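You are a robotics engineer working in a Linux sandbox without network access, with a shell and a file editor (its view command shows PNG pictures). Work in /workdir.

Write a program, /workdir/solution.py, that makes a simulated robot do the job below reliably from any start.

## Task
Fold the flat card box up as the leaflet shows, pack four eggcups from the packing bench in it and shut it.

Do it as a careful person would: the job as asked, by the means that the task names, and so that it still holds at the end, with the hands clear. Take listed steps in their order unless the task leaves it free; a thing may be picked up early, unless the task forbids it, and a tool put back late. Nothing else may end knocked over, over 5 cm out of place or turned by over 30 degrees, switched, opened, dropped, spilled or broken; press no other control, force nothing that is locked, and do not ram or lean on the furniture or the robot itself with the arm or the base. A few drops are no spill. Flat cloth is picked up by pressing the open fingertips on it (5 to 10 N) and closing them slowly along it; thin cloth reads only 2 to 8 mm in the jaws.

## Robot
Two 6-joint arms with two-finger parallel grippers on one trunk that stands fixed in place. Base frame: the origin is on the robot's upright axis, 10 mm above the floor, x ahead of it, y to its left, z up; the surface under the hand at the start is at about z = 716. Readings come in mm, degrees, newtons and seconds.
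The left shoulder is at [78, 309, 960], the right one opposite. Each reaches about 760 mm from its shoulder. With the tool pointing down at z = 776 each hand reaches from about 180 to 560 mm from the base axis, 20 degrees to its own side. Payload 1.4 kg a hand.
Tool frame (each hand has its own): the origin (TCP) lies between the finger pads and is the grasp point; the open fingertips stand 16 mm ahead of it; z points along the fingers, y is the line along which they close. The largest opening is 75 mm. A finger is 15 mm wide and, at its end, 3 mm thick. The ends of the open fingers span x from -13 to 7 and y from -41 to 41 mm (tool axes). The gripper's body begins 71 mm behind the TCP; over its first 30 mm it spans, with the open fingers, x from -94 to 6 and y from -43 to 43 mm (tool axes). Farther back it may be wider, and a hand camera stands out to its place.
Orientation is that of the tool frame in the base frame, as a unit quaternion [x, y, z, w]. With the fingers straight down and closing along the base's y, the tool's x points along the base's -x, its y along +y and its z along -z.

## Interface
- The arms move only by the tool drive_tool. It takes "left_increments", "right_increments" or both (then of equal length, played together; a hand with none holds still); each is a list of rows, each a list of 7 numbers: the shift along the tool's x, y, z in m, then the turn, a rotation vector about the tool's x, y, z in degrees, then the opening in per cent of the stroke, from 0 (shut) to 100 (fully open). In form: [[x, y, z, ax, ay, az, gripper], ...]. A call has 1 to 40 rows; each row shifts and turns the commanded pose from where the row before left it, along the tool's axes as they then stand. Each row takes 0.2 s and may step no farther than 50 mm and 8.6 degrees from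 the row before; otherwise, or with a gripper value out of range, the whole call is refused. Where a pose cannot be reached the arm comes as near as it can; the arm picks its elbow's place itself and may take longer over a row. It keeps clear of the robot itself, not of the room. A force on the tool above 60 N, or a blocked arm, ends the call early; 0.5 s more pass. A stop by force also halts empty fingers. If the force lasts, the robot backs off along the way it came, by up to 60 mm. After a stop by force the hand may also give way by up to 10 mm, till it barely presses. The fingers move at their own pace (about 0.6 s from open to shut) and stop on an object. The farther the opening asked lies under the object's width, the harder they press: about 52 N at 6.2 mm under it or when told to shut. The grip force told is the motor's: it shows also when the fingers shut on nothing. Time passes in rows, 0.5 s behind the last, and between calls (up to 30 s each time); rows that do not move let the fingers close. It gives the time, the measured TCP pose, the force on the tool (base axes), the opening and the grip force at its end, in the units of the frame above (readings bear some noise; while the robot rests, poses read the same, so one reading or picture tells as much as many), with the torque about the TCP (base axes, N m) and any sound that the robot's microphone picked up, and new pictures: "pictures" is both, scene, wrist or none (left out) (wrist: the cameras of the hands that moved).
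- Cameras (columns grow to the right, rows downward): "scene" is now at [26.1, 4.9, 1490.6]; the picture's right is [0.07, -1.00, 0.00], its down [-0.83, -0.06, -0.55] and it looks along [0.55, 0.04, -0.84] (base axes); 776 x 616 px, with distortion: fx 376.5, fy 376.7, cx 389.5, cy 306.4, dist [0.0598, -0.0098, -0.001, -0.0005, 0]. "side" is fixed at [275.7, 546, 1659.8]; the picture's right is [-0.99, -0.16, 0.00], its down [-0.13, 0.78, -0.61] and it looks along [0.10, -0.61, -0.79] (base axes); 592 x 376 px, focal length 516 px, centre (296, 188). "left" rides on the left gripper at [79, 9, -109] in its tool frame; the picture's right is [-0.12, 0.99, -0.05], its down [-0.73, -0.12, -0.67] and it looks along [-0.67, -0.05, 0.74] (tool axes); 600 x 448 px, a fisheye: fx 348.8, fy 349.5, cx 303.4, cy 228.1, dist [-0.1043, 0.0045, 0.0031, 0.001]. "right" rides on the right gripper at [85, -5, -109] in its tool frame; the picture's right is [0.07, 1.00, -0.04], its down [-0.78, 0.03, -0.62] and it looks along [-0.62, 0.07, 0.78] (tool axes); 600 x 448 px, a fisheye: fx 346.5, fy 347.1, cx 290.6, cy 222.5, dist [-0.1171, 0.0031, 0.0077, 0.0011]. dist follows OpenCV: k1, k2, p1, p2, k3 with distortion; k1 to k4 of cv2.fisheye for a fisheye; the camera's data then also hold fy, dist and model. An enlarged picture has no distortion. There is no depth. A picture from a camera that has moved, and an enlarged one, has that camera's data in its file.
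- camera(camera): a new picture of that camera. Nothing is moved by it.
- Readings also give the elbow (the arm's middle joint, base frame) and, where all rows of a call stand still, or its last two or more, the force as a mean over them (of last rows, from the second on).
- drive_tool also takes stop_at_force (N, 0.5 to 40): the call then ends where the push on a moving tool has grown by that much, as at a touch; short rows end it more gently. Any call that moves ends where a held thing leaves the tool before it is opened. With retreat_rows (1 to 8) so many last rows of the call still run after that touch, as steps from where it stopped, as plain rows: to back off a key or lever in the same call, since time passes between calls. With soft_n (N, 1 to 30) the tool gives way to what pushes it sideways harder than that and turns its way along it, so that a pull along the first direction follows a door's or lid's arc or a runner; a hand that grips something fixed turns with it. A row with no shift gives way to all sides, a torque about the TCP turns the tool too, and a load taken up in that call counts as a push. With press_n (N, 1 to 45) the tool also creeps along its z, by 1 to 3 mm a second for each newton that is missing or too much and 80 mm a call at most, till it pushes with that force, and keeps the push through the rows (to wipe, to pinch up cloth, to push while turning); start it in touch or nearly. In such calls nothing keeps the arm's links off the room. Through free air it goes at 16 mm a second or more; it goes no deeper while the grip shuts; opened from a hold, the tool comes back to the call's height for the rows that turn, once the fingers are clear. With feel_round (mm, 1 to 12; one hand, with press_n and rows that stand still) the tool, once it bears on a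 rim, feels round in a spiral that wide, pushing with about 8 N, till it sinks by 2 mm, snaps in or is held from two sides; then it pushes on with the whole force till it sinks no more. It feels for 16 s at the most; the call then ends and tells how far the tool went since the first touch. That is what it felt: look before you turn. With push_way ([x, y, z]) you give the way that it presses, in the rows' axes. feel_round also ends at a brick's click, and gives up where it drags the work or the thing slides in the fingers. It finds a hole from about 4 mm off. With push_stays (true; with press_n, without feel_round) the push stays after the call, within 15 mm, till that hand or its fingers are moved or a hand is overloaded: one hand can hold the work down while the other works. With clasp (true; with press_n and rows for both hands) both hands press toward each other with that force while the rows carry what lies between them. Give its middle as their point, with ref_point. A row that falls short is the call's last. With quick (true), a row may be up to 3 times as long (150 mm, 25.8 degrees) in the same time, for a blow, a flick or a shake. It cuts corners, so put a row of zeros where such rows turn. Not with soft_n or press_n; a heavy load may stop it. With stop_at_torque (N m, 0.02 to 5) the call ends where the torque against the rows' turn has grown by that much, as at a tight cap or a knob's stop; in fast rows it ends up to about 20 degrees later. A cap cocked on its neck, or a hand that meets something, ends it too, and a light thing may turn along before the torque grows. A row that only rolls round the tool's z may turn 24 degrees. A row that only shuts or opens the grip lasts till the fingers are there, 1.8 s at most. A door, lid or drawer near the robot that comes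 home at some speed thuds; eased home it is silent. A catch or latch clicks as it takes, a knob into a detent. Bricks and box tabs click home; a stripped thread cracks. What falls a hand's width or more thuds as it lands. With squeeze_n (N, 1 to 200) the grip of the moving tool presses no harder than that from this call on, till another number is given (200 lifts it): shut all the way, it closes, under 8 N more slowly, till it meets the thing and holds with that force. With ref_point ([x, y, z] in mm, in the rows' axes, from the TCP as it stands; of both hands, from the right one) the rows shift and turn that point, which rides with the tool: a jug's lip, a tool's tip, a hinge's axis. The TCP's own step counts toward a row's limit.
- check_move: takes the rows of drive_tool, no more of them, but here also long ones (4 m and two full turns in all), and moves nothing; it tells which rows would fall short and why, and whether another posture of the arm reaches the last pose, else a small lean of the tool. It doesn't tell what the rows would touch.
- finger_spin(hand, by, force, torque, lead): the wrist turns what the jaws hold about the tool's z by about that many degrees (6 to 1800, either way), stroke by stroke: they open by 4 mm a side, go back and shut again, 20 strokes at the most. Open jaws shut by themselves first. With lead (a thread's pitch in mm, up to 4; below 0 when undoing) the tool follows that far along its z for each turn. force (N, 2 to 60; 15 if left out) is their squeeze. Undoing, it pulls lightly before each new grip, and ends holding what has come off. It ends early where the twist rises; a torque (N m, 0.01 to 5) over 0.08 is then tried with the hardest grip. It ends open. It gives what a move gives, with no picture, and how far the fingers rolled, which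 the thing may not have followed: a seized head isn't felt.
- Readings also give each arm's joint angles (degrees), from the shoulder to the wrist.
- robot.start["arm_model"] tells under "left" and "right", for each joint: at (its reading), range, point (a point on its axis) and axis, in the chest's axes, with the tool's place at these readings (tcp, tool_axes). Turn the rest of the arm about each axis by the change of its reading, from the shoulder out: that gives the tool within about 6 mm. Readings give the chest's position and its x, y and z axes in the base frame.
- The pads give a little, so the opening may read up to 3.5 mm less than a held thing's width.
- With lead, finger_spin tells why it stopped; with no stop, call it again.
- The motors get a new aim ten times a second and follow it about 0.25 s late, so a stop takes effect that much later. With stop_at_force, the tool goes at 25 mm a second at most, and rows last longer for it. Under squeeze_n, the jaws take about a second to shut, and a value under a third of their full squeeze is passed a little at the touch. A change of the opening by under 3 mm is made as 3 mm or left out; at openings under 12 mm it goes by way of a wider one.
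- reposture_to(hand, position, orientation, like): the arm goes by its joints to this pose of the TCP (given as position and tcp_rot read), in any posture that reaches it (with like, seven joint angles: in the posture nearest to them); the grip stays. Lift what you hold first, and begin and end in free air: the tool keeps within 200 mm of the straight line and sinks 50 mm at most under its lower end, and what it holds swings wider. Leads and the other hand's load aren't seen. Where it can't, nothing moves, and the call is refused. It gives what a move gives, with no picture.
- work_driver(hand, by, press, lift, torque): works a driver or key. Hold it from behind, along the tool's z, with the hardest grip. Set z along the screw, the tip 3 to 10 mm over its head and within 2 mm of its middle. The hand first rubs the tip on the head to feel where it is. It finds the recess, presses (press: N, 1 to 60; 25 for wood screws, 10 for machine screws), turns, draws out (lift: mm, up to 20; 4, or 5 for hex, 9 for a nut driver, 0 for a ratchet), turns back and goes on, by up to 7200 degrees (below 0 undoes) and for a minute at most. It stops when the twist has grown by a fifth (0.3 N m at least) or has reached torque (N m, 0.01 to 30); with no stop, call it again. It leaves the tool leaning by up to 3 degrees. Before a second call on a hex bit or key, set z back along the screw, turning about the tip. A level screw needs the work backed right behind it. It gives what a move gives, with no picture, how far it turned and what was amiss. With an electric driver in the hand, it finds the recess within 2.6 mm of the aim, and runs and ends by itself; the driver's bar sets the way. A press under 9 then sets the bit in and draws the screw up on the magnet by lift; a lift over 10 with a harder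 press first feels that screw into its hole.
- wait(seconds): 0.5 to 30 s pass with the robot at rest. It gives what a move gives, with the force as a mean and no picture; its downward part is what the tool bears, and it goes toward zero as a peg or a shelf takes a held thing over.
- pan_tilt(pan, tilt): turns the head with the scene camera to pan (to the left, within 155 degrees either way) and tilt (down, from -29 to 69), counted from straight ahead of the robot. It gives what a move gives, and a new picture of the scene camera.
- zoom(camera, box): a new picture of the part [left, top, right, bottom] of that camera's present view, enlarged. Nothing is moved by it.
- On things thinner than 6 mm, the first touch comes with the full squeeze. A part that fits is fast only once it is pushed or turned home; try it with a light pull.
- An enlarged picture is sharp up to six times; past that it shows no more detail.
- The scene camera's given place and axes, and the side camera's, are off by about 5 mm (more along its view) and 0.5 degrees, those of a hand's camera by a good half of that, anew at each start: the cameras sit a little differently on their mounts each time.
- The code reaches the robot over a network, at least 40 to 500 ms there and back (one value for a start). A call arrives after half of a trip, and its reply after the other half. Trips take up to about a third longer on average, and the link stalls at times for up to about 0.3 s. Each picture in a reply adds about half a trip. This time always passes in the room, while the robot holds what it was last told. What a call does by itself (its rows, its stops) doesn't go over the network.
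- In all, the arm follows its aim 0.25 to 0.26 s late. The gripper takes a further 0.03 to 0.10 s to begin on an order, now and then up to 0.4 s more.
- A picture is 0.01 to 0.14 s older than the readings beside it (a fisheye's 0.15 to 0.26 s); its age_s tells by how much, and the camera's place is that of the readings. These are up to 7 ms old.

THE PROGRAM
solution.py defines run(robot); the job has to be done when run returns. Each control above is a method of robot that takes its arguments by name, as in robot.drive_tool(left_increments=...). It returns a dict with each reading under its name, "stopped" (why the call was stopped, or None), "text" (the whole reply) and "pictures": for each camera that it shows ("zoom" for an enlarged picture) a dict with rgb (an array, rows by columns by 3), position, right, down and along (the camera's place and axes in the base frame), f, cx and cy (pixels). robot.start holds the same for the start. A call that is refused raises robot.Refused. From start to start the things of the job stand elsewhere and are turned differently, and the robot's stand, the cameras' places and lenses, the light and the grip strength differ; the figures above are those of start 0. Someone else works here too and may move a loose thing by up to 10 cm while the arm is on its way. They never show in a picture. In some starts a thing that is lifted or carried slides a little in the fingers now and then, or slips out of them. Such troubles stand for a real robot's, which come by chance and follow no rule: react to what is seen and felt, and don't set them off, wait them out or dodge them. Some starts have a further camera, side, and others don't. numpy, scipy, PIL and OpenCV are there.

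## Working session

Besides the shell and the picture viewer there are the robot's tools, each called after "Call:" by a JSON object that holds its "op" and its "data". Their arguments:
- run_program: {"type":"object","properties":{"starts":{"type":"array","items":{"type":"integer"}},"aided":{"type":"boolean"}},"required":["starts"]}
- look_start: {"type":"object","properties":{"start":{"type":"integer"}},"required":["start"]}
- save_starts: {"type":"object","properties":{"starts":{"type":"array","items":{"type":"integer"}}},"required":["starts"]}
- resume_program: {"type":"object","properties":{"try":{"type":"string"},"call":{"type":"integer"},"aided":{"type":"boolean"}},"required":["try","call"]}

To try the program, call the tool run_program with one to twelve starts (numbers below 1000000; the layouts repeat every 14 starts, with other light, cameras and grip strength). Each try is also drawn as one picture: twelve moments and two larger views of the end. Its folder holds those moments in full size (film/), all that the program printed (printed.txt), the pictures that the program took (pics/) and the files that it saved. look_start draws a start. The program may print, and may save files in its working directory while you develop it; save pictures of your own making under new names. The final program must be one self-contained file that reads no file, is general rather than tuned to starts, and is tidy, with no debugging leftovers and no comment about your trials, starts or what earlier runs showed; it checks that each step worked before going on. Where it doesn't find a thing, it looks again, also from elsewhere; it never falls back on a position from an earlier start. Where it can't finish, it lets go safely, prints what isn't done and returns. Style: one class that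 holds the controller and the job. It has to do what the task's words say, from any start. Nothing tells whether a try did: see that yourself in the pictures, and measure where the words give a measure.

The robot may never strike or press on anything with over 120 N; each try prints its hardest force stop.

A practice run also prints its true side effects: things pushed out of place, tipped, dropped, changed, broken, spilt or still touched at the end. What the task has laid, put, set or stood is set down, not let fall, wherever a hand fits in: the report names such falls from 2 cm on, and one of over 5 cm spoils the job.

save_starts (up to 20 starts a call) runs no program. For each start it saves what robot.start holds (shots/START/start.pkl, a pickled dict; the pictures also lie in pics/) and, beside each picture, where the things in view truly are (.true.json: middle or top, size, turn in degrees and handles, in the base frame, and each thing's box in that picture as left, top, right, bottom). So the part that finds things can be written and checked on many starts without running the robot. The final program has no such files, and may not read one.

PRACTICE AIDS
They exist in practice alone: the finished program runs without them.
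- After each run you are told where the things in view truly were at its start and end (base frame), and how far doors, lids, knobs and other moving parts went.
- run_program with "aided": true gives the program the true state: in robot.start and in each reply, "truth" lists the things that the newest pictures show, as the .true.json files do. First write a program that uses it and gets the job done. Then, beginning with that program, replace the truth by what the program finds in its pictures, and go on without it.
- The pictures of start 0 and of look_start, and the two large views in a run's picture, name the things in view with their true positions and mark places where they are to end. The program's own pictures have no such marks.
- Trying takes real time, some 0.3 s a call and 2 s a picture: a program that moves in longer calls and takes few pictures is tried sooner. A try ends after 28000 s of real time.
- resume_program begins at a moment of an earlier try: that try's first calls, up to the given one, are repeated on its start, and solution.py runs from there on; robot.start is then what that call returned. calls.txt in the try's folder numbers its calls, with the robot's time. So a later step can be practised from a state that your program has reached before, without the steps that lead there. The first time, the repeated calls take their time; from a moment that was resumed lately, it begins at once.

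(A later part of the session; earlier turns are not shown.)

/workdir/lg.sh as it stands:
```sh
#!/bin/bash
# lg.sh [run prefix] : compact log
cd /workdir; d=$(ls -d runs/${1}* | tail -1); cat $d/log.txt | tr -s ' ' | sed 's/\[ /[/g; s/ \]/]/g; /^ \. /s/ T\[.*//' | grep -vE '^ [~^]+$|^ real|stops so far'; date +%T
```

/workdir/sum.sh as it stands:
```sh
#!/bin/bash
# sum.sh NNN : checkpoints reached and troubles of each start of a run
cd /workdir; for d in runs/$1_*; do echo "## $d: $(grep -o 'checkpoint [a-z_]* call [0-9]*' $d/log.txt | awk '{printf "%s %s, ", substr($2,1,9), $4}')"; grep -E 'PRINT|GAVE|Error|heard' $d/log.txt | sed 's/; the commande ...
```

Call:
{"op": "run_program", "data": {"starts": [147,148,149,150,151,152,153], "aided": true}}

```text
start 147: the program ran to its end; ended at 1245 s after 469 calls; force stops 0; side effects: none; picture: runs/082_start147/film.png
truly, at the start (base frame, mm): flat card box middle [410.0, -264.0, 732.0], turned -178.0 degrees; eggcup middle [476.0, -15.0, 748.0], turned 152.0 degrees; flat card box inside top [410.0, -265.0, 733.0], turned -178.0 degrees; eggcup middle [283.0, -34.0, 748.0], turned 6.0 degrees; eggcup middle [377.0, 135.0, 748.0], turned 31.0 degrees; eggcup middle [589.0, 118.0, 748.0], turned -136.0 degrees; flat card box right side middle [303.0, -268.0, 732.0], turned to -0.0 degrees (shut 90.0, open 0.0); flat card box back wall middle [415.0, -376.0, 732.0], turned to -0.0 degrees (shut 90.0, open 0.0); flat card box left side middle [517.0, -259.0, 732.0], turned to -0.0 degrees (shut 90.0, open 0.0); flat card box right back ear middle [308.0, -380.0, 732.0], turned to 0.0 degrees (shut 90.0, open 0.0); flat card box front wall middle [405.0, -151.0, 732.0], turned to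 -0.0 degrees (shut 90.0, open 0.0); flat card box left back ear middle [522.0, -371.0, 732.0], turned to 0.0 degrees (shut 90.0, open 0.0); flat card box right front ear middle [299.0, -156.0, 732.0], turned to -0.0 degrees (shut 90.0, open 0.0); flat card box wall top middle [404.0, -122.0, 732.0], turned to -0.0 degrees (shut 90.0, open 0.0); flat card box inner wall middle [403.0, -94.0, 732.0], turned to -0.0 degrees (shut 90.0, open 0.0); flat card box left front ear middle [512.0, -147.0, 732.0], turned to -0.0 degrees (shut 90.0, open 0.0)
truly, at the end (base frame, mm): flat card box middle [400.0, -1.0, 732.0], turned 179.0 degrees; eggcup middle [596.0, 301.0, 748.0], turned -178.0 degrees; flat card box inside top [400.0, -2.0, 733.0], turned 179.0 degrees; eggcup middle [598.0, 222.0, 748.0], turned 45.0 degrees; eggcup middle [671.0, 270.0, 748.0], turned 65.0 degrees; eggcup middle [589.0, 118.0, 748.0], turned -136.0 degrees; paperweight middle [295.0, 743.0, 777.0], turned 3.0 degrees; folded green t-shirt middle [248.0, 757.0, 759.0]; folded green t-shirt middle [254.0, 752.0, 740.0]; flat card box lid flap middle [397.0, -320.0, 740.0], turned to 24.3 degrees (shut 90.0, open 0.0); flat card box right lid wing middle [303.0, -222.0, 741.0], turned to 27.2 degrees (shut 90.0, open 0.0); saucer middle [523.0, 752.0, 743.0], turned 12.0 degrees
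truly, parts that move: flat card box right side turns from 90 (shut) to 0 (open) degrees: -0 at the start, -0 to 149.2 on the way, 88.7 at the end; flat card box back wall turns from 90 (shut) to 0 (open) degrees: -0 at the start, -2 to 0.1 on the way, 0.1 at the end; flat card box left side turns from 90 (shut) to 0 (open) degrees: -0 at the start, -0 to 146.9 on the way, 88.2 at the end; flat card box right back ear turns from 90 (shut) to 0 (open) degrees: 0 at the start, -37.3 to 143.7 on the way, 82.8 at the end; flat card box front wall turns from 90 (shut) to 0 (open) degrees: -0 at the start, -0.1 to 90.7 on the way, 52.3 at the end; flat card box left back ear turns from 90 (shut) to 0 (open) degrees: 0 at the start, -28.3 to 146.7 on the way, 83.6 at the end; flat card box right front ear turns from 90 (shut) to 0 (open) degrees: -0 at the start, -37.4 to 147.8 on the way, 86.4 at the end; flat card box wall top turns from 90 (shut) to 0 (open) degrees: -0 at the start, -0 to 69.5 on the way, 38.1 at the end

start 148: the program ran to its end; ended at 1377 s after 477 calls; force stops 0; side effects: none; picture: runs/082_start148/film.png
truly, at the start (base frame, mm): flat card box middle [409.0, -245.0, 728.0], turned 153.0 degrees; eggcup middle [378.0, 153.0, 743.0], turned 60.0 degrees; flat card box inside top [409.0, -247.0, 729.0], turned 153.0 degrees; eggcup middle [514.0, 126.0, 743.0], turned -157.0 degrees; eggcup middle [514.0, 28.0, 743.0], turned 123.0 degrees; eggcup middle [370.0, -7.0, 743.0], turned -33.0 degrees; flat card box right side middle [314.0, -197.0, 728.0], turned to -0.0 degrees (shut 90.0, open 0.0); flat card box right front ear middle [364.0, -97.0, 728.0], turned to -0.0 degrees (shut 90.0, open 0.0); flat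 card box right back ear middle [264.0, -297.0, 728.0], turned to 0.0 degrees (shut 90.0, open 0.0); paperweight middle [395.0, 716.0, 772.0], turned 2.0 degrees; folded green t-shirt middle [347.0, 727.0, 756.0]; flat card box front wall middle [460.0, -145.0, 728.0], turned to -0.0 degrees (shut 90.0, open 0.0); folded green t-shirt middle [354.0, 722.0, 736.0]; flat card box back wall middle [359.0, -346.0, 728.0], turned to -0.0 degrees (shut 90.0, open 0.0); flat card box wall top middle [473.0, -119.0, 728.0], turned to -0.0 degrees (shut 90.0, open 0.0); flat card box inner wall middle [486.0, -94.0, 728.0], turned to -0.0 degrees (shut 90.0, open 0.0)
truly, at the end (base frame, mm): flat card box middle [393.0, -13.0, 728.0], turned -179.0 degrees; eggcup middle [601.0, 289.0, 743.0], turned 155.0 degrees; flat card box inside top [393.0, -14.0, 729.0], turned -179.0 degrees; eggcup middle [599.0, 213.0, 743.0], turned -157.0 degrees; eggcup middle [598.0, 138.0, 743.0], turned 105.0 degrees; eggcup middle [614.0, 58.0, 743.0], turned 12.0 degrees; folded green t-shirt middle [347.0, 727.0, 756.0]; paperweight middle [395.0, 716.0, 772.0], turned 2.0 degrees; folded green t-shirt middle [354.0, 722.0, 736.0]; flat card box lid flap middle [398.0, -332.0, 738.0], turned to 27.0 degrees (shut 90.0, open 0.0); flat card box right lid wing middle [301.0, -237.0, 736.0], turned to 22.3 degrees (shut 90.0, open 0.0)
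truly, parts that move: flat card box right side turns from 90 (shut) to 0 (open) degrees: -0 at the start, -0 to 158.6 on the way, 90.2 at the end; flat card box right front ear turns from 90 (shut) to 0 (open) degrees: -0 at the start, -71.1 to 145 on the way, 87.5 at the end; flat card box right back ear turns from 90 (shut) to 0 (open) degrees: 0 at the start, -71 to 147.4 on the way, 85.5 at the end; flat card box front wall turns from 90 (shut) to 0 (open) degrees: -0 at the start, -0.1 to 90.6 on the way, 52.2 at the end; flat card box back wall turns from 90 (shut) to 0 (open) degrees: -0 at the start, -0.9 to 0.2 on the way, -0 at the end; flat card box wall top turns from 90 (shut) to 0 (open) degrees: -0 at the start, -0 to 70.3 on the way, 39.2 at the end; flat card box inner wall turns from 90 (shut) to 0 (open) degrees: -0 at the start, -0.6 to 126.1 on the way, 73.3 at the end; flat card box lid flap turns from 90 (shut) to 0 (open) degrees: 0 at the start, 0 to 55.5 on the way, 27 at the end

start 149: the program ran to its end; ended at 1498 s after 533 calls; force stops 0; side effects: none; picture: runs/082_start149/film.png
truly, at the start (base frame, mm): flat card box middle [366.0, -256.0, 732.0], turned -177.0 degrees; eggcup middle [470.0, 59.0, 748.0], turned 102.0 degrees; flat card box inside top [366.0, -257.0, 734.0], turned -177.0 degrees; eggcup middle [374.0, 110.0, 748.0], turned 97.0 degrees; eggcup middle [466.0, 178.0, 748.0], turned 179.0 degrees; eggcup middle [345.0, 48.0, 748.0], turned -1.0 degrees; flat card box front wall middle [361.0, -144.0, 732.0], turned to -0.0 degrees (shut 90.0, open 0.0); flat card box wall top middle [359.0, -115.0, 732.0], turned to -0.0 degrees (shut 90.0, open 0.0); flat card box right front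 ear middle [254.0, -149.0, 732.0], turned to -0.0 degrees (shut 90.0, open 0.0); flat card box right side middle [259.0, -261.0, 732.0], turned to -0.0 degrees (shut 90.0, open 0.0); flat card box inner wall middle [358.0, -86.0, 732.0], turned to -0.0 degrees (shut 90.0, open 0.0); flat card box left front ear middle [468.0, -138.0, 732.0], turned to -0.0 degrees (shut 90.0, open 0.0); flat card box left side middle [473.0, -250.0, 732.0], turned to -0.0 degrees (shut 90.0, open 0.0); flat card box back wall middle [372.0, -368.0, 732.0], turned to -0.0 degrees (shut 90.0, open 0.0); flat card box right back ear middle [265.0, -373.0, 732.0], turned to 0.0 degrees (shut 90.0, open 0.0); flat card box left back ear middle [479.0, -362.0, 732.0], turned to 0.0 degrees (shut 90.0, open 0.0)
truly, at the end (base frame, mm): flat card box middle [375.0, -18.0, 733.0], turned 165.0 degrees; eggcup middle [593.0, 291.0, 748.0], turned 132.0 degrees; flat card box inside top [374.0, -20.0, 734.0], turned 165.0 degrees; eggcup middle [591.0, 214.0, 748.0], turned 179.0 degrees; eggcup middle [589.0, 135.0, 748.0], turned 115.0 degrees; eggcup middle [602.0, 56.0, 748.0], turned 14.0 degrees; paperweight middle [348.0, 741.0, 777.0], turned -1.0 degrees; folded green t-shirt middle [301.0, 755.0, 760.0]; folded green t-shirt middle [307.0, 750.0, 740.0]; flat card box lid flap middle [292.0, -326.0, 743.0], turned to 29.7 degrees (shut 90.0, open 0.0); flat card box right lid wing middle [226.0, -209.0, 742.0], turned to 28.4 degrees (shut 90.0, open 0.0); flat card box lid middle [318.0, -230.0, 732.0], turned to -0.0 degrees (shut 90.0, open 0.0)
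truly, parts that move: flat card box front wall turns from 90 (shut) to 0 (open) degrees: -0 at the start, -0.1 to 90.6 on the way, 51 at the end; flat card box wall top turns from 90 (shut) to 0 (open) degrees: -0 at the start, -0 to 70.1 on the way, 36 at the end; flat card box right front ear turns from 90 (shut) to 0 (open) degrees: -0 at the start, -76.2 to 148.4 on the way, 88.2 at the end; flat card box right side turns from 90 (shut) to 0 (open) degrees: -0 at the start, -0 to 160.2 on the way, 91.1 at the end; flat card box inner wall turns from 90 (shut) to 0 (open) degrees: -0 at the start, -0 to 126.1 on the way, 67.9 at the end; flat card box left front ear turns from 90 (shut) to 0 (open) degrees: -0 at the start, -28.3 to 147.5 on the way, 85.8 at the end; flat card box left side turns from 90 (shut) to 0 (open) degrees: -0 at the start, -0 to 146.9 on the way, 88.1 at the end; flat card box back wall turns from 90 (shut) to 0 (open) degrees: -0 at the start, -0.5 to 0.2 on the way, -0 at the end

start 150: the program ran to its end; ended at 1064 s after 418 calls; force stops 0; side effects: none; picture: runs/082_start150/film.png
truly, at the start (base frame, mm): flat card box middle [518.0, -193.0, 729.0], turned 147.0 degrees; eggcup middle [341.0, 7.0, 745.0], turned -51.0 degrees; flat card box inside top [517.0, -194.0, 730.0], turned 147.0 degrees; eggcup middle [386.0, 183.0, 745.0], turned 73.0 degrees; eggcup middle [398.0, 111.0, 745.0], turned -124.0 degrees; eggcup middle [501.0, 56.0, 745.0], turned 161.0 degrees; flat card box right back ear middle [368.0, -230.0, 729.0], turned to 0.0 degrees (shut 90.0, open 0.0); flat card box right side middle [428.0, -135.0, 729.0], turned to -0.0 degrees (shut 90.0, open 0.0); flat card box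 right lid wing middle [317.0, -329.0, 729.0], turned to 0.0 degrees (shut 90.0, open 0.0); flat card box back wall middle [458.0, -288.0, 729.0], turned to -0.0 degrees (shut 90.0, open 0.0); flat card box right front ear middle [488.0, -40.0, 729.0], turned to -0.0 degrees (shut 90.0, open 0.0); flat card box lid middle [400.0, -378.0, 729.0], turned to 0.0 degrees (shut 90.0, open 0.0); flat card box front wall middle [578.0, -98.0, 729.0], turned to -0.0 degrees (shut 90.0, open 0.0); flat card box inner wall middle [609.0, -50.0, 729.0], turned to -0.0 degrees (shut 90.0, open 0.0); flat card box wall top middle [594.0, -74.0, 729.0], turned to -0.0 degrees (shut 90.0, open 0.0); flat card box lid flap middle [345.0, -464.0, 729.0], turned to 0.0 degrees (shut 90.0, open 0.0)
truly, at the end (base frame, mm): flat card box middle [393.0, -8.0, 729.0], turned -180.0 degrees; eggcup middle [602.0, 293.0, 745.0], turned -168.0 degrees; flat card box inside top [393.0, -9.0, 730.0], turned -180.0 degrees; eggcup middle [599.0, 215.0, 745.0], turned -109.0 degrees; eggcup middle [622.0, 138.0, 745.0], turned 73.0 degrees; eggcup middle [661.0, 347.0, 745.0], turned 39.0 degrees; folded green t-shirt middle [274.0, 749.0, 757.0]; paperweight middle [323.0, 753.0, 774.0], turned 21.0 degrees; folded green t-shirt middle [282.0, 746.0, 737.0]; flat card box lid flap middle [395.0, -327.0, 738.0], turned to 24.8 degrees (shut 90.0, open 0.0); flat card box right lid wing middle [299.0, -231.0, 737.0], turned to 23.1 degrees (shut 90.0, open 0.0)
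truly, parts that move: flat card box right back ear turns from 90 (shut) to 0 (open) degrees: 0 at the start, -6.8 to 0 on the way, -0.3 at the end; flat card box right side turns from 90 (shut) to 0 (open) degrees: -0 at the start, -0 to 139.4 on the way, 81.5 at the end; flat card box right lid wing turns from 90 (shut) to 0 (open) degrees: 0 at the start, 0 to 50.1 on the way, 23.1 at the end; flat card box back wall turns from 90 (shut) to 0 (open) degrees: -0 at the start, -0.9 to 0.1 on the way, -0 at the end; flat card box right front ear turns from 90 (shut) to 0 (open) degrees: -0 at the start, -6.7 to -0 on the way, -0.3 at the end; flat card box lid turns from 90 (shut) to 0 (open) degrees: 0 at the start, -0.1 to 0.1 on the way, 0 at the end; flat card box front wall turns from 90 (shut) to 0 (open) degrees: -0 at the start, -0.1 to 0.2 on the way, 0 at the end; flat card box inner wall turns from 90 (shut) to 0 (open) degrees: -0 at the start, -0.6 to 38.8 on the way, 16.8 at the end

start 151: the program ran to its end; ended at 450 s after 170 calls; force stops 0; side effects: none; picture: runs/082_start151/film.png
truly, at the start (base frame, mm): flat card box middle [537.0, -54.0, 730.0], turned 161.0 degrees; eggcup middle [539.0, 188.0, 746.0], turned 175.0 degrees; flat card box inside top [536.0, -56.0, 731.0], turned 161.0 degrees; eggcup middle [382.0, 289.0, 746.0], turned 95.0 degrees; eggcup middle [336.0, 107.0, 746.0], turned 27.0 degrees; eggcup middle [458.0, 208.0, 746.0], turned 155.0 degrees; flat card box right back ear middle [400.0, -126.0, 730.0], turned to 0.0 degrees (shut 90.0, open 0.0); flat card box right lid wing middle [374.0, -234.0, 730.0], turned to 0.0 degrees (shut 90.0, open 0.0); flat card box right side middle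 [435.0, -20.0, 730.0], turned to -0.0 degrees (shut 90.0, open 0.0); flat card box back wall middle [501.0, -160.0, 730.0], turned to -0.0 degrees (shut 90.0, open 0.0); flat card box lid middle [466.0, -262.0, 730.0], turned to 0.0 degrees (shut 90.0, open 0.0); flat card box right front ear middle [472.0, 87.0, 730.0], turned to -0.0 degrees (shut 90.0, open 0.0); flat card box lid flap middle [434.0, -359.0, 730.0], turned to 0.0 degrees (shut 90.0, open 0.0); flat card box inner wall middle [591.0, 107.0, 730.0], turned to -0.0 degrees (shut 90.0, open 0.0); flat card box left back ear middle [602.0, -194.0, 730.0], turned to 0.0 degrees (shut 90.0, open 0.0); flat card box front wall middle [573.0, 52.0, 730.0], turned to -0.0 degrees (shut 90.0, open 0.0)
truly, at the end (base frame, mm): flat card box middle [579.0, -88.0, 730.0], turned 166.0 degrees; eggcup middle [409.0, 380.0, 746.0], turned -155.0 degrees; flat card box inside top [578.0, -89.0, 731.0], turned 166.0 degrees; eggcup middle [341.0, 424.0, 746.0], turned -160.0 degrees; eggcup middle [484.0, 356.0, 746.0], turned 110.0 degrees; eggcup middle [541.0, 417.0, 746.0], turned 72.0 degrees; folded green t-shirt middle [386.0, 804.0, 758.0]; folded green t-shirt middle [394.0, 804.0, 738.0]; flat card box lid flap middle [499.0, -399.0, 730.0], turned to 0.0 degrees (shut 90.0, open 0.0); flat card box right lid wing middle [430.0, -280.0, 730.0], turned to 0.0 degrees (shut 90.0, open 0.0)
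truly, parts that move: flat card box right back ear turns from 90 (shut) to 0 (open) degrees: 0 at the start, 0 to 0.9 on the way, 0.9 at the end; flat card box right lid wing turns from 90 (shut) to 0 (open) degrees: 0 at the start, 0 to 0 on the way, 0 at the end; flat card box right side turns from 90 (shut) to 0 (open) degrees: -0 at the start, -0 to 11.8 on the way, 0 at the end; flat card box back wall turns from 90 (shut) to 0 (open) degrees: -0 at the start, -0 to 0.2 on the way, -0 at the end; flat card box lid turns from 90 (shut) to 0 (open) degrees: 0 at the start, -0.3 to 0 on the way, 0 at the end; flat card box right front ear turns from 90 (shut) to 0 (open) degrees: -0 at the start, -0 to -0 on the way, 0 at the end; flat card box lid flap turns from 90 (shut) to 0 (open) degrees: 0 at the start, 0 to 0 on the way, 0 at the end; flat card box inner wall turns from 90 (shut) to 0 (open) degrees: -0 at the start, -0 to -0 on the way, -0 at the end

start 152: the program ran to its end; ended at 1938 s after 716 calls; force stops 0; side effects: none; picture: runs/082_start152/film.png
truly, at the start (base frame, mm): flat card box middle [460.0, -295.0, 736.0], turned 179.0 degrees; eggcup middle [596.0, 43.0, 752.0], turned -97.0 degrees; flat card box inside top [460.0, -297.0, 738.0], turned 179.0 degrees; eggcup middle [533.0, -37.0, 752.0], turned 137.0 degrees; eggcup middle [334.0, -1.0, 752.0], turned 20.0 degrees; eggcup middle [378.0, 80.0, 752.0], turned 26.0 degrees; flat card box right front ear middle [354.0, -182.0, 736.0], turned to -0.0 degrees (shut 90.0, open 0.0); flat card box right side middle [353.0, -294.0, 736.0], turned to -0.0 degrees (shut 90.0, open 0.0); flat card box front wall middle [461.0, -183.0, 736.0], turned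 to -0.0 degrees (shut 90.0, open 0.0); flat card box wall top middle [462.0, -154.0, 736.0], turned to -0.0 degrees (shut 90.0, open 0.0); flat card box inner wall middle [462.0, -126.0, 736.0], turned to -0.0 degrees (shut 90.0, open 0.0); flat card box right back ear middle [352.0, -406.0, 736.0], turned to 0.0 degrees (shut 90.0, open 0.0); flat card box back wall middle [459.0, -408.0, 736.0], turned to -0.0 degrees (shut 90.0, open 0.0); flat card box left front ear middle [568.0, -184.0, 736.0], turned to -0.0 degrees (shut 90.0, open 0.0); flat card box left side middle [568.0, -296.0, 736.0], turned to -0.0 degrees (shut 90.0, open 0.0); flat card box right lid wing middle [361.0, -517.0, 736.0], turned to 0.0 degrees (shut 90.0, open 0.0)
truly, at the end (base frame, mm): flat card box middle [392.0, -2.0, 736.0], turned -178.0 degrees; eggcup middle [414.0, 30.0, 755.0], turned -64.0 degrees; flat card box inside top [392.0, -4.0, 738.0], turned -178.0 degrees; eggcup middle [419.0, -39.0, 755.0], turned 169.0 degrees; eggcup middle [346.0, -43.0, 755.0], turned 58.0 degrees; eggcup middle [347.0, 28.0, 755.0], turned 69.0 degrees; paperweight middle [364.0, 765.0, 781.0], turned -41.0 degrees; folded green t-shirt middle [337.0, 805.0, 764.0]; folded green t-shirt middle [339.0, 797.0, 744.0]
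truly, parts that move: flat card box right front ear turns from 90 (shut) to 0 (open) degrees: -0 at the start, -70.3 to -0 on the way, -68.1 at the end; flat card box right side turns from 90 (shut) to 0 (open) degrees: -0 at the start, -0 to 158.3 on the way, 90.2 at the end; flat card box front wall turns from 90 (shut) to 0 (open) degrees: -0 at the start, -0.1 to 90.7 on the way, 89.4 at the end; flat card box wall top turns from 90 (shut) to 0 (open) degrees: -0 at the start, -0.6 to 89.4 on the way, 87.6 at the end; flat card box inner wall turns from 90 (shut) to 0 (open) degrees: -0 at the start, -0 to 136.2 on the way, 91.6 at the end; flat card box right back ear turns from 90 (shut) to 0 (open) degrees: 0 at the start, -70.2 to 149.7 on the way, 107.8 at the end; flat card box back wall turns from 90 (shut) to 0 (open) degrees: -0 at the start, -1.5 to 90.6 on the way, 90.5 at the end; flat card box left front ear turns from 90 (shut) to 0 (open) degrees: -0 at the start, -71.1 to 148.6 on the way, 89.6 at the end

start 153: the program ran to its end; ended at 1751 s after 680 calls; force stops 0; side effects: none; picture: runs/082_start153/film.png
truly, at the start (base frame, mm): flat card box middle [487.0, -184.0, 732.0], turned -170.0 degrees; eggcup middle [511.0, 118.0, 747.0], turned 149.0 degrees; flat card box inside top [487.0, -186.0, 733.0], turned -170.0 degrees; eggcup middle [407.0, 168.0, 747.0], turned 98.0 degrees; eggcup middle [422.0, 57.0, 747.0], turned 38.0 degrees; eggcup middle [669.0, 99.0, 747.0], turned -159.0 degrees; flat card box right front ear middle [362.0, -92.0, 732.0], turned to -0.0 degrees (shut 90.0, open 0.0); flat card box right side middle [381.0, -203.0, 732.0], turned to 0.0 degrees (shut 90.0, open 0.0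); flat card box front wall middle [467.0, -73.0, 732.0], turned to -0.0 degrees (shut 90.0, open 0.0); flat card box wall top middle [462.0, -45.0, 732.0], turned to -0.0 degrees (shut 90.0, open 0.0); flat card box inner wall middle [457.0, -17.0, 732.0], turned to -0.0 degrees (shut 90.0, open 0.0); flat card box right back ear middle [401.0, -313.0, 732.0], turned to 0.0 degrees (shut 90.0, open 0.0); flat card box back wall middle [507.0, -294.0, 732.0], turned to -0.0 degrees (shut 90.0, open 0.0); flat card box left front ear middle [572.0, -54.0, 732.0], turned to -0.0 degrees (shut 90.0, open 0.0); flat card box left side middle [592.0, -165.0, 732.0], turned to -0.0 degrees (shut 90.0, open 0.0); flat card box right lid wing middle [431.0, -420.0, 732.0], turned to 0.0 degrees (shut 90.0, open 0.0)
truly, at the end (base frame, mm): flat card box middle [435.0, -1.0, 732.0], turned -180.0 degrees; eggcup middle [471.0, 31.0, 750.0], turned -114.0 degrees; flat card box inside top [435.0, -3.0, 733.0], turned -180.0 degrees; eggcup middle [400.0, -38.0, 750.0], turned 167.0 degrees; eggcup middle [476.0, -40.0, 750.0], turned 70.0 degrees; eggcup middle [402.0, 30.0, 750.0], turned 130.0 degrees; paperweight middle [418.0, 745.0, 776.0], turned -36.0 degrees; folded green t-shirt middle [389.0, 785.0, 760.0]; folded green t-shirt middle [391.0, 776.0, 740.0]
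truly, parts that move: flat card box right front ear turns from 90 (shut) to 0 (open) degrees: -0 at the start, -50.4 to 147.9 on the way, 89.6 at the end; flat card box right side turns from 90 (shut) to 0 (open) degrees: 0 at the start, 0 to 152.7 on the way, 89.7 at the end; flat card box front wall turns from 90 (shut) to 0 (open) degrees: -0 at the start, -0.1 to 90.6 on the way, 89.4 at the end; flat card box wall top turns from 90 (shut) to 0 (open) degrees: -0 at the start, -0 to 89.5 on the way, 87.9 at the end; flat card box inner wall turns from 90 (shut) to 0 (open) degrees: -0 at the start, -0 to 126.8 on the way, 91.3 at the end; flat card box right back ear turns from 90 (shut) to 0 (open) degrees: 0 at the start, -50.4 to 147.5 on the way, 89.5 at the end; flat card box back wall turns from 90 (shut) to 0 (open) degrees: -0 at the start, -0.9 to 90.5 on the way, 87.7 at the end; flat card box left front ear turns from 90 (shut) to 0 (open) degrees: -0 at the start, -29 to 150.6 on the way, 89.6 at the end
```

```bash
cd /workdir; ./sum.sh 082 8
```

```text
## runs/082_start147: get_ready 71, fetch_bla 123, gauge_arm 175, break_cre 262, raise_sid 323, tuck_ears 379, 
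 1 trying to raise the front wall and roll the inner wall into its slots: the inner wall does not go down @ ['fold_front', 'roll_hem']
 2 trying to raise the front wall and roll the inner wall into its slots: the tabs have not clicked into their slots @ ['fold_front']
 1 GAVE UP fold_front
## runs/082_start148: get_ready 81, fetch_bla 123, gauge_arm 175, break_cre 262, raise_sid 326, tuck_ears 382, 
 2 folding the far side: left hand out of reach, approached as far as the arm can @ ['<lambda>', 'bend', 'stance', 'hold', 'move', 'play', 'play']
 3 trying to raise the front wall and roll the inner wall into its slots: the tabs have not clicked into their slots @ ['fold_front']
 1 GAVE UP fold_front
## runs/082_start149: get_ready 82, fetch_bla 134, gauge_arm 186, break_cre 320, raise_sid 382, tuck_ears 438, 
 1 folding the near side: the right hand cannot reach [313. -40. 752.] @ ['act', 'prise', 'move']
 1 folding the near side: the right hand cannot reach [325. -65. 752.] @ ['act', 'prise', 'move']
 1 folding the near side: the right hand cannot reach [329. -66. 752.] @ ['act', 'prise', 'move']
 3 trying to raise the front wall and roll the inner wall into its slots: the tabs have not clicked into their slots @ ['fold_front']
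 1 GAVE UP fold_front
## runs/082_start150: get_ready 79, fetch_bla 135, gauge_arm 187, break_cre 274, 
 4 folding the far side: left hand out of reach, approached as far as the arm can @ ['<lambda>', 'bend', 'stance', 'hold', 'move', 'play', 'play']
 1 trying to raise the sides: the far side does not stay folded @ ['raise_sides', 'fold']
 4 folding the far side: left hand out of reach, approached as far as the arm can @ ['<lambda>', 'bend', 'stance', 'hold', 'move', 'play', 'play']
 1 trying to raise the sides: the far side does not stay folded @ ['raise_sides', 'fold']
 4 folding the far side: left hand out of reach, approached as far as the arm can @ ['<lambda>', 'bend', 'stance', 'hold', 'move', 'play', 'play']
 1 trying to raise the sides: the far side does not stay folded @ ['raise_sides', 'fold']
 1 GAVE UP raise_sides
## runs/082_start151: get_ready 82, 
 1 folding the near side: the right hand cannot reach [ 454. -119. 815.] @ ['act', 'prise', 'visit', 'swing']
 1 trying to slide the blank between the hands: the near side does not stay folded @ ['fetch_blank', 'break_crease', 'fold']
 1 folding the near side: the right hand cannot reach [ 455. -119. 815.] @ ['act', 'prise', 'visit', 'swing']
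 3 folding the near side: the right hand cannot reach [ 455. -119. 814.] @ ['act', 'prise', 'visit', 'swing']
 1 trying to slide the blank between the hands: the near side does not stay folded @ ['fetch_blank', 'break_crease', 'fold']
 3 folding the near side: the right hand cannot reach [ 455. -119. 814.] @ ['act', 'prise', 'visit', 'swing']
 1 folding the near side: the right hand cannot reach [ 455. -119. 815.] @ ['act', 'prise', 'visit', 'swing']
 1 trying to slide the blank between the hands: the near side does not stay folded @ ['fetch_blank', 'break_crease', 'fold']
## runs/082_start152: get_ready 82, fetch_bla 138, gauge_arm 190, break_cre 277, raise_sid 317, tuck_ears 385, fold_fron 421, fold_back 440, fold_lid 527, lift_lid 644, pack 694, shut 716, 
 1 >> 419 heard: click, click
 2 trying to raise the lid: the back does not stay folded @ ['lift_lid', 'fold']
## runs/082_start153: get_ready 82, fetch_bla 138, gauge_arm 190, break_cre 285, raise_sid 326, tuck_ears 382, fold_fron 418, fold_back 492, fold_lid 577, lift_lid 610, pack 660, shut 680, 
 1 >> 416 heard: click, click
```

```bash
cd /workdir && for s in 147 148 149 153; do echo "### $s"; ./lg.sh 082_start$s | sed -n '/checkpoint tuck_ears/,/checkpoint fold_front/p' | head -36 | cut -c1-190; done
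```

```text
### 147
== checkpoint tuck_ears call 379 t 990.2 T[401 -11 732 1 t0] inner=22.9 flap=24.4? FS=87.6 FFE=84.9 FBE=83.9 FW=27.2? NS=82.5 NFE=85.8 NBE=83.1 NW=27.2?
 . 383 up u -15.2 v 2 z 87.3 Fu -1.0 Fv -0.0 Fz -0.3 g 0.0 42
 . 384 off u 71.7 v -2 z 55.5 Fu 0.4 Fv -0.2 Fz 0.6 g 0.0 42
389 LOOK s162/201 l83/107 [397.3 -9. 0.8] err [-3.3 2. -0.4] front=48(46) inner=21(24) 
 . 392 pinch u 43.8 v 7 z 60.7 Fu 1.1 Fv 1.2 Fz 3.1 g 2.3 55
 . 394 broken u 40.3 v 6 z 44.4 Fu 1.0 Fv -0.1 Fz -1.9 g 2.3 54
 . 395 up u 19.9 v 7 z 70.8 Fu -1.3 Fv 0.1 Fz 0.5 g 2.3 55
 . 396 off u -1.6 v 7 z 101.3 Fu 0.1 Fv 0.2 Fz 1.0 g 59.7 0
400 LOOK s159/201 l131/166 [397.4 -8.6 0.8] err [-3.2 2.4 -0.4] front=47(46) inner=49(49) 
 . 403 s 0 u 27.2 v -13 z 71.5 Fu 0.5 Fv 1.1 Fz -0.5 g 47.9 0
 . 404 s 4 u -18.8 v -8 z 53.0 Fu -1.8 Fv -1.4 Fz -7.7 g 28.5 0
 . 406 shut u -14.3 v -10 z 50.5 Fu -0.9 Fv -1.8 Fz -15.0 g 14.8 32
 . 408 shut u -14.6 v -13 z 33.5 Fu 0.2 Fv -0.5 Fz -7.4 g 15.2 30
 . 410 shut u -16.7 v -13 z 3.8 Fu 0.8 Fv 0.1 Fz -2.8 g 17.5 27
 . 412 shut u -13.0 v -11 z 3.7 Fu 0.5 Fv -0.4 Fz -5.2 g 13.3 29
PRINT While trying to raise the front wall and roll the inner wall into its slots: the inner wall does not go down @ ['fold_front', 'roll_hem']
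419 LOOK s220/278 [397.4 -10.1 0.9] err [-3.6 1.9 -0.1] 
423 LOOK s134/169 [397.4 -10.1 0.8] err [-3.8 2.3 -0.4] 
 . 426 s 0 u 27.1 v -12 z 72.2 Fu 0.2 Fv 0.2 Fz -0.4 g 46.7 0
 . 427 s 4 u -22.9 v -9 z 46.0 Fu -0.4 Fv -0.8 Fz -4.6 g 30.4 13
 . 429 shut u -8.2 v -11 z 20.9 Fu 0.1 Fv -0.1 Fz -4.2 g 8.7 30
 . 432 stop u -7.4 v 38 z 7.5 Fu -0.9 Fv 0.1 Fz -8.4 g 0.0 41
 . 432 left u -7.0 v -11 z 20.5 Fu -0.1 Fv -0.1 Fz -4.4 g 8.4 32
 . 435 10 u -8.6 v -21 z 57.8 Fu 0.2 Fv -0.2 Fz -15.5 g 0.0 38
 . 436 push 5 u -8.2 v 37 z 6.8 Fu 0.9 Fv 0.4 Fz 0.7 g 0.0 41
 . 436 40 u -7.7 v -18 z 53.6 Fu -0.4 Fv 0.9 Fz -34.8 g 0.0 39
 . 437 push 8 u -8.3 v 37 z 9.4 Fu 3.0 Fv 0.2 Fz 1.0 g 0.0 42
 . 437 40 u -7.4 v -17 z 53.6 Fu -1.1 Fv 1.2 Fz -33.8 g 0.0 38
 . 438 push 11 u -7.9 v 37 z 9.4 Fu 4.3 Fv 0.3 Fz 1.5 g 0.0 41
 . 438 40 u -7.4 v -18 z 53.1 Fu -2.3 Fv 1.2 Fz -33.7 g 0.0 39
 . 440 off u -5.5 v -16 z 81.9 Fu 1.5 Fv 0.7 Fz 3.8 g 0.0 39
PRINT While trying to raise the front wall and roll the inner wall into its slots: the tabs have not clicked into their slots @ ['fold_front']
445 LOOK s192/278 [396. 1.2 -0.4] err [-4. 2.2 -0.4] 
449 LOOK s96/173 [395.7 1.2 -0.4] err [-3.9 1.8 -0.1] rim=31(39) 
 . 452 s 0 u 27.8 v -13 z 72.3 Fu -0.4 Fv 0.3 Fz -0.5 g 47.9 0
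 . 453 s 4 u -23.0 v -9 z 46.7 Fu -0.5 Fv -0.9 Fz -5.9 g 30.8 16
### 148
== checkpoint tuck_ears call 382 t 1087.1 T[392 -15 728 2 t0] inner=20.0 flap=27.1? FS=85.1 FFE=85.8 FBE=82.4 FW=22.2? NS=88.8 NFE=84.5 NBE=85.7 NW=22.3?
 . 386 up u -17.8 v -3 z 90.9 Fu -1.2 Fv 0.1 Fz -1.4 g 0.0 38
 . 387 off u 72.3 v -1 z 58.3 Fu 0.3 Fv 0.1 Fz 0.0 g 0.0 38
392 LOOK s157/202 l75/104 [396.8 -13.2 2.6] err [4.2 2.2 0.2] front=47(46) inner=19(22) 
 . 395 pinch u 46.3 v 7 z 61.9 Fu 0.4 Fv 0.5 Fz 0.9 g 2.1 54
 !! gap 8 trunk 74
 . 397 broken u 39.4 v 6 z 47.0 Fu 0.8 Fv -0.1 Fz -1.6 g 2.1 54
 . 398 up u 19.0 v 6 z 73.5 Fu -1.1 Fv 0.3 Fz 0.4 g 2.1 54
 . 399 off u -1.1 v 8 z 104.1 Fu 0.0 Fv -0.2 Fz -0.3 g 60.4 0
403 LOOK s160/202 l75/116 [397. -12.9 2.6] err [4.4 2.5 0.2] front=47(46) inner=49(48) 
 . 406 s 0 u 29.3 v -15 z 72.7 Fu -1.5 Fv -0.3 Fz -0.7 g 46.9 0
 . 407 s 4 u -23.7 v -11 z 50.4 Fu -0.8 Fv -1.3 Fz -6.3 g 29.2 0
 . 409 shut u -11.9 v -14 z 33.0 Fu -0.1 Fv -0.8 Fz -7.9 g 12.2 28
 . 411 shut u -7.8 v -10 z 9.7 Fu 0.3 Fv -0.5 Fz -4.7 g 8.5 33
 !! gap 12 trunk 75
 !! gap 15 trunk 75
 . 414 stop u -8.3 v 36 z 6.0 Fu 0.3 Fv -0.1 Fz -8.5 g 0.0 42
 . 414 left u -7.2 v -10 z 9.7 Fu 0.2 Fv -0.5 Fz -4.8 g 8.5 32
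 . 417 10 u -5.0 v -21 z 56.1 Fu -0.5 Fv -0.4 Fz -17.7 g 0.0 37
 . 418 push 5 u -7.0 v 39 z 7.2 Fu 0.7 Fv -0.0 Fz 1.0 g 0.0 42
 . 418 40 u -6.8 v -17 z 50.2 Fu 0.2 Fv 1.4 Fz -30.8 g 0.0 36
 . 419 push 8 u -7.0 v 39 z 9.6 Fu 2.7 Fv -0.1 Fz 0.8 g 0.0 42
 . 419 40 u -6.6 v -17 z 50.2 Fu -1.5 Fv 1.0 Fz -33.4 g 0.0 36
 . 420 push 11 u -6.7 v 39 z 9.5 Fu 4.1 Fv 0.1 Fz 1.0 g 0.0 42
 . 420 40 u -7.3 v -17 z 50.0 Fu -2.1 Fv 1.4 Fz -33.4 g 0.0 37
 . 422 off u -5.8 v -24 z 84.9 Fu -0.2 Fv -0.3 Fz -1.3 g 0.0 37
PRINT While trying to raise the front wall and roll the inner wall into its slots: the tabs have not clicked into their slots @ ['fold_front']
427 LOOK s214/273 [397.2 -11.9 2.1] err [4.2 2.1 0.1] 
431 LOOK s115/162 [396.8 -11.8 2.2] err [3.4 2.6 0.5] rim=31(38) 
 . 434 s 0 u 26.7 v -13 z 72.8 Fu 0.6 Fv 0.3 Fz 0.1 g 47.9 0
 . 435 s 4 u -19.9 v -9 z 47.3 Fu -1.3 Fv -1.5 Fz -6.4 g 29.4 7
 . 437 shut u -7.9 v -8 z 14.7 Fu 0.3 Fv -0.6 Fz -4.9 g 8.4 35
 !! gap 13 trunk 75
 . 440 stop u -8.2 v 37 z 5.7 Fu -0.4 Fv 0.1 Fz -8.5 g 0.0 41
 . 440 left u -7.4 v -8 z 14.8 Fu 0.2 Fv -0.6 Fz -5.0 g 8.4 35
 . 443 10 u -5.5 v -21 z 55.9 Fu -0.5 Fv -0.5 Fz -17.5 g 0.0 38
### 149
== checkpoint tuck_ears call 438 t 1213.3 T[393 -9 732 0 t0] inner=25.2 flap=29.8? FS=87.0 FFE=85.7 FBE=82.6 FW=24.2? NS=85.3 NFE=86.4 NBE=84.8 NW=28.4?
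 . 442 up u -12.9 v 2 z 87.3 Fu -2.0 Fv -0.1 Fz -1.3 g 0.0 42
 . 443 off u 72.5 v -0 z 58.0 Fu 0.1 Fv -0.2 Fz 0.0 g 0.0 42
448 LOOK s158/203 l70/104 [400.5 -4.1 0.] err [7.3 4.7 0.] front=48(45) inner=22(26) 
 . 451 pinch u 45.6 v 7 z 61.6 Fu -0.1 Fv 0.0 Fz 0.1 g 2.1 59
 . 453 broken u 40.2 v 8 z 45.5 Fu 0.5 Fv -0.1 Fz -0.2 g 2.1 58
 . 454 up u 18.5 v 7 z 73.8 Fu -1.1 Fv -0.2 Fz 0.1 g 2.1 60
 . 455 off u -0.5 v 7 z 103.9 Fu -0.1 Fv 0.2 Fz 0.6 g 60.0 0
459 LOOK s157/203 l117/167 [401.2 -3.7 0.] err [7.6 4.5 -0.1] front=46(45) inner=48(49) 
 . 462 s 0 u 27.8 v -14 z 72.7 Fu -0.2 Fv 0.3 Fz -0.6 g 46.9 0
 . 463 s 4 u -21.3 v -10 z 51.7 Fu -1.3 Fv -1.3 Fz -6.9 g 27.6 0
 . 465 shut u -9.8 v -13 z 30.6 Fu -0.1 Fv -0.4 Fz -6.7 g 11.5 31
 . 467 shut u -6.8 v -10 z 11.1 Fu -0.1 Fv -0.3 Fz -4.9 g 8.3 43
 . 470 stop u -6.7 v 36 z 6.4 Fu -0.9 Fv 0.6 Fz -8.7 g 0.0 42
 . 470 left u -5.2 v -10 z 11.2 Fu -0.3 Fv -0.1 Fz -4.7 g 8.3 44
 . 473 10 u -3.4 v -21 z 57.4 Fu -0.3 Fv -0.2 Fz -17.2 g 0.0 42
 . 474 push 5 u -5.9 v 38 z 10.8 Fu 1.1 Fv 0.3 Fz 0.4 g 0.0 42
 . 474 40 u -4.2 v -19 z 53.5 Fu -0.7 Fv 1.1 Fz -35.4 g 0.0 42
 . 475 push 8 u -5.5 v 38 z 10.9 Fu 2.7 Fv 0.2 Fz 0.8 g 0.0 41
 . 475 40 u -4.1 v -19 z 53.3 Fu -1.8 Fv 1.1 Fz -35.2 g 0.0 41
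 . 476 push 11 u 1.1 v 40 z 15.5 Fu 1.9 Fv 0.2 Fz 1.7 g 0.0 41
 . 476 40 u -4.3 v -19 z 53.1 Fu -2.8 Fv 1.2 Fz -35.1 g 0.0 41
 . 478 off u -3.5 v -22 z 85.2 Fu 0.0 Fv 0.0 Fz -0.5 g 0.0 41
PRINT While trying to raise the front wall and roll the inner wall into its slots: the tabs have not clicked into their slots @ ['fold_front']
483 LOOK s228/285 [394.6 -3.1 -5.9] err [7.6 3.9 0.1] 
487 LOOK s134/182 [393.8 -3. -5.9] err [6.8 4.2 0.1] rim=31(39) 
 . 490 s 0 u 27.4 v -12 z 73.9 Fu -0.6 Fv -0.8 Fz -0.5 g 47.6 0
 . 491 s 4 u -20.5 v -9 z 47.1 Fu -1.0 Fv -0.9 Fz -5.9 g 30.1 11
 . 493 shut u -6.4 v -11 z 26.0 Fu -0.2 Fv -0.3 Fz -5.3 g 8.3 43
 . 496 stop u -5.6 v 36 z 6.4 Fu -1.2 Fv 0.3 Fz -7.9 g 0.0 41
 . 496 left u -5.0 v -11 z 26.1 Fu -0.5 Fv -0.3 Fz -5.8 g 8.3 43
 . 499 10 u -3.9 v -21 z 57.7 Fu -0.3 Fv -0.4 Fz -17.5 g 0.0 43
 . 500 push 5 u -5.4 v 37 z 9.7 Fu 1.1 Fv -0.1 Fz 0.9 g 0.0 41
 . 500 40 u -4.9 v -18 z 53.9 Fu -0.9 Fv 1.0 Fz -36.1 g 0.0 43
 . 501 push 8 u -5.0 v 38 z 10.2 Fu 2.7 Fv -0.1 Fz 1.0 g 0.0 42
 . 501 40 u -4.8 v -18 z 53.3 Fu -1.9 Fv 1.1 Fz -36.0 g 0.0 43
### 153
== checkpoint tuck_ears call 382 t 954.7 T[394 -5 732 2 t0] inner=22.7 flap=27.2? FS=86.3 FFE=87.3 FBE=83.1 FW=21.7? NS=85.8 NFE=85.6 NBE=85.3 NW=20.4?
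 . 386 up u -14.6 v 1 z 89.8 Fu -1.6 Fv 0.1 Fz -1.2 g 0.0 45
 . 387 off u 72.3 v 1 z 57.0 Fu 0.5 Fv 0.1 Fz 0.3 g 0.0 44
392 LOOK s154/202 l89/149 [390.4 -9.8 1.8] err [-4. -4.4 -0.6] front=47(45) inner=21(24) 
 . 395 pinch u 46.7 v 6 z 60.0 Fu -0.3 Fv -0.2 Fz -0.6 g 2.2 58
 . 397 broken u 40.0 v 5 z 44.9 Fu 0.7 Fv -0.0 Fz -1.2 g 2.2 58
 . 398 up u 21.1 v 6 z 72.0 Fu -1.6 Fv 0.5 Fz 1.4 g 2.2 58
 . 399 off u -1.5 v 5 z 103.1 Fu -0.0 Fv 0.2 Fz 0.5 g 60.0 0
403 LOOK s149/201 l76/117 [390.3 -9.8 1.8] err [-3.7 -4.2 -0.8] front=47(45) inner=50(49) 
 . 406 s 0 u 28.8 v -13 z 72.5 Fu -1.0 Fv -0.3 Fz -0.4 g 47.0 0
 . 407 s 4 u -23.0 v -10 z 51.3 Fu -1.2 Fv -1.4 Fz -7.4 g 29.3 0
 . 409 shut u -7.8 v -13 z 27.0 Fu 0.1 Fv -0.0 Fz -5.0 g 8.2 42
 . 412 stop u -7.5 v 37 z 7.0 Fu -0.4 Fv 0.0 Fz -8.5 g 0.0 45
 . 412 left u -6.3 v -13 z 27.0 Fu -0.1 Fv -0.0 Fz -5.3 g 8.2 42
 . 415 10 u -6.1 v -22 z 57.4 Fu 0.1 Fv 0.1 Fz -15.7 g 0.0 43
 >> 416 heard: click, click
 . 416 push 5 u -7.1 v 37 z 9.7 Fu 1.1 Fv 0.1 Fz 0.7 g 0.0 45
 . 416 40 u -7.6 v -19 z 50.8 Fu 0.6 Fv 1.7 Fz -32.6 g 0.0 42
 . 418 off u -6.2 v -21 z 85.7 Fu 0.3 Fv 0.0 Fz 0.5 g 0.0 43
== checkpoint fold_front call 418 t 1065.9 T[393 -5 732 2 t0] front=89.4 rim=88.1 inner=91.1 flap=27.2? FS=89.2 FFE=89.6 FBE=83.0 FW=21.7? NS=89.2 NFE=89.6 NBE=85.2 NW=20.4?
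```

```bash
cd /workdir; sed -n '/def latch_hem/,/self.pad("off"/p' tmp/src_076/e_act.py; for s in runs/07[26]_*; do echo "# $s"; grep -E "^    \. [0-9]+ (push|40 |shut)|heard" $s/log.txt | tr -s ' ' | cut -c1-80 | head -6; done | head -90
```

```text
    def latch_hem(self):
        """The right hand stops the inner wall's foot and pushes it; the left one presses it down by its rim."""
        def stop(y, z, push=0.0, press=0.0):
            return self.way((-35, wall + y, z), down(-15, 55, 75), 0, (0, push, -press))

        def rim(z, grip=0.0, push=0.0, press=0.0):
            return self.way((x, wall - 1.5, z), axes, grip, (0, -0.6 * push, -press))

        self.rise("right", 15)
        wall = self.local(self.tip("left")[0])[1]
        self.move({"right": [stop(-30, 15), stop(-8, 10), stop(-7, 9, 2)]}, 12)
        self.move({"right": [stop(-7, 6, 4, press) for press in (2, 5, 9.5, 9.5)]}, 6)
        self.pad("stop", "right", (0, 86.5), 90, 1)
        self.pad("left", "left", (0, 86.5), 90, -1)
        x, wall, low = self.local(self.tip("left")[0])
        axes = turn(-self.state[BOX[3]] * EZ) @ self.here("left").axes
        self.move({"left": [rim(low, 26)] * 4 + [rim(70, 26)]}, squeeze_n=200)
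        self.move({"left": [rim(70), rim(66), rim(58), rim(57, press=10), rim(55, press=16)]}, 4)
        self.pad("10", "left", (0, 86.5), 90, -1)
        for push in (5, 8, 11, 14):
            steps = [(push * k, press) for k, press in ((0.7, 16), (1, 16), (1, 16), (1, 22), (1, 28), (1, 34), (0.6, 36))]
            self.move({"left": [rim(55, 0, *step) for step in steps], "right": [stop(-7, 9, push) for push, _ in steps]})
            self.pad("push %d" % push, "right", (0, 86.5), 90, 1)
            self.pad("40", "left", (0, 86.5), 90, -1)
            if self.clicks:
                break
        self.move({"left": [rim(55, press=25)], "right": [stop(-8, 9), stop(-25, 15)]})
        self.rise("left")
        self.pad("off", "left", (0, 86.5), 90, -1)
# runs/072_start13
 . 425 shut u -11.7 v -12 z 34.2 Fu 0.1 Fv -0.6 Fz -7.5 g 13.0 33 T[402 -17 732 
 . 428 shut u -6.9 v -10 z 13.5 Fu 0.2 Fv -0.2 Fz -4.5 g 8.3 37 T[402 -17 732 -3
 . 434 push 5 u -7.0 v 37 z 6.1 Fu 0.9 Fv 0.3 Fz 1.0 g 0.0 41 T[401 -15 732 -4 t
 . 434 40 u -3.5 v -5 z 50.3 Fu -1.2 Fv 0.7 Fz -34.7 g 0.0 40 T[401 -15 732 -4 t
 >> 435 heard: click, click
 . 435 push 8 u -6.9 v 37 z 5.8 Fu 2.4 Fv 0.3 Fz 1.6 g 0.0 41 T[401 -15 732 -4 t
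# runs/076_start140
 . 441 shut u -11.1 v -11 z 29.2 Fu 0.2 Fv -0.5 Fz -6.1 g 12.2 28 T[397 -15 717 
 . 443 shut u -8.0 v -10 z 14.5 Fu 0.3 Fv -0.0 Fz -4.0 g 9.2 28 T[397 -15 717 -2
 . 449 push 5 u 4.2 v 40 z 5.2 Fu -2.8 Fv 0.5 Fz 4.6 g 0.0 40 T[381 23 717 -5 t0
 . 449 40 u 11.9 v 21 z 1.3 Fu 3.3 Fv 3.1 Fz -13.1 g 0.0 40 T[381 23 717 -5 t0] 
 . 450 push 8 u 10.3 v 40 z 10.0 Fu -2.3 Fv 0.1 Fz 4.7 g 0.0 40 T[380 26 717 -5 
 . 450 40 u 7.2 v 24 z 1.7 Fu 2.7 Fv 2.6 Fz -13.7 g 0.0 41 T[380 26 717 -5 t0] f
# runs/076_start141
 . 436 shut u -8.7 v -13 z 26.5 Fu 0.2 Fv 0.1 Fz -4.3 g 10.1 26 T[392 -6 727 0 t
 . 442 push 5 u -6.5 v 37 z 8.3 Fu 0.9 Fv 0.1 Fz 1.4 g 0.0 38 T[392 -5 727 -1 t0
 . 442 40 u -2.0 v -7 z 51.4 Fu -1.3 Fv 0.4 Fz -34.6 g 0.0 34 T[392 -5 727 -1 t0
 >> 443 heard: click, click
 . 443 push 8 u -6.4 v 37 z 8.3 Fu 2.4 Fv 0.2 Fz 1.4 g 0.0 38 T[392 -5 727 -1 t0
 . 443 40 u -2.2 v -7 z 51.0 Fu -2.4 Fv 0.4 Fz -34.5 g 0.0 34 T[392 -5 727 -1 t0
# runs/076_start142
# runs/076_start143
 . 403 shut u -9.7 v -16 z 32.7 Fu -0.2 Fv -0.2 Fz -7.0 g 10.7 28 T[402 -16 720 
 . 409 push 5 u -4.6 v 37 z 5.0 Fu 3.7 Fv -0.4 Fz 0.3 g 0.0 38 T[400 -7 720 -4 t
 . 409 40 u 1.2 v -14 z 49.0 Fu -1.0 Fv 0.8 Fz -34.3 g 0.0 36 T[400 -7 720 -4 t0
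 . 410 push 8 u -4.2 v 38 z 4.5 Fu 5.2 Fv -0.6 Fz 0.9 g 0.0 38 T[400 -7 720 -4 t
 . 410 40 u 1.4 v -14 z 49.1 Fu -2.1 Fv 0.8 Fz -34.1 g 0.0 37 T[400 -7 720 -4 t0
 . 411 push 11 u -3.7 v 38 z 4.9 Fu 6.6 Fv -0.5 Fz 1.2 g 0.0 38 T[400 -7 720 -4 
# runs/076_start144
 . 436 shut u -10.2 v -13 z 24.7 Fu 0.5 Fv 0.1 Fz -3.6 g 9.9 27 T[383 -8 718 1 t
 >> 441 heard: click, click
 . 442 push 5 u -7.2 v 36 z 12.4 Fu 1.0 Fv -0.0 Fz 1.3 g 0.0 34 T[383 -7 718 0 t
 . 442 40 u -4.2 v -8 z 51.3 Fu -1.3 Fv 0.4 Fz -33.8 g 0.0 35 T[383 -7 718 0 t0]
# runs/076_start145
 >> 214 heard: thud, thud
# runs/076_start146
 . 422 shut u -11.3 v -12 z 35.0 Fu -0.1 Fv -0.9 Fz -8.7 g 11.8 29 T[394 -10 720
 . 424 shut u -7.2 v -10 z 13.1 Fu 0.4 Fv -0.0 Fz -3.4 g 8.3 38 T[394 -10 720 1 
 >> 430 heard: click, click
 . 430 push 5 u -6.8 v 37 z 7.1 Fu 1.3 Fv 0.1 Fz 1.0 g 0.0 44 T[393 -8 720 0 t0]
 . 430 40 u -4.3 v -6 z 49.5 Fu -1.0 Fv 0.7 Fz -33.6 g 0.0 40 T[393 -8 720 0 t0]
```

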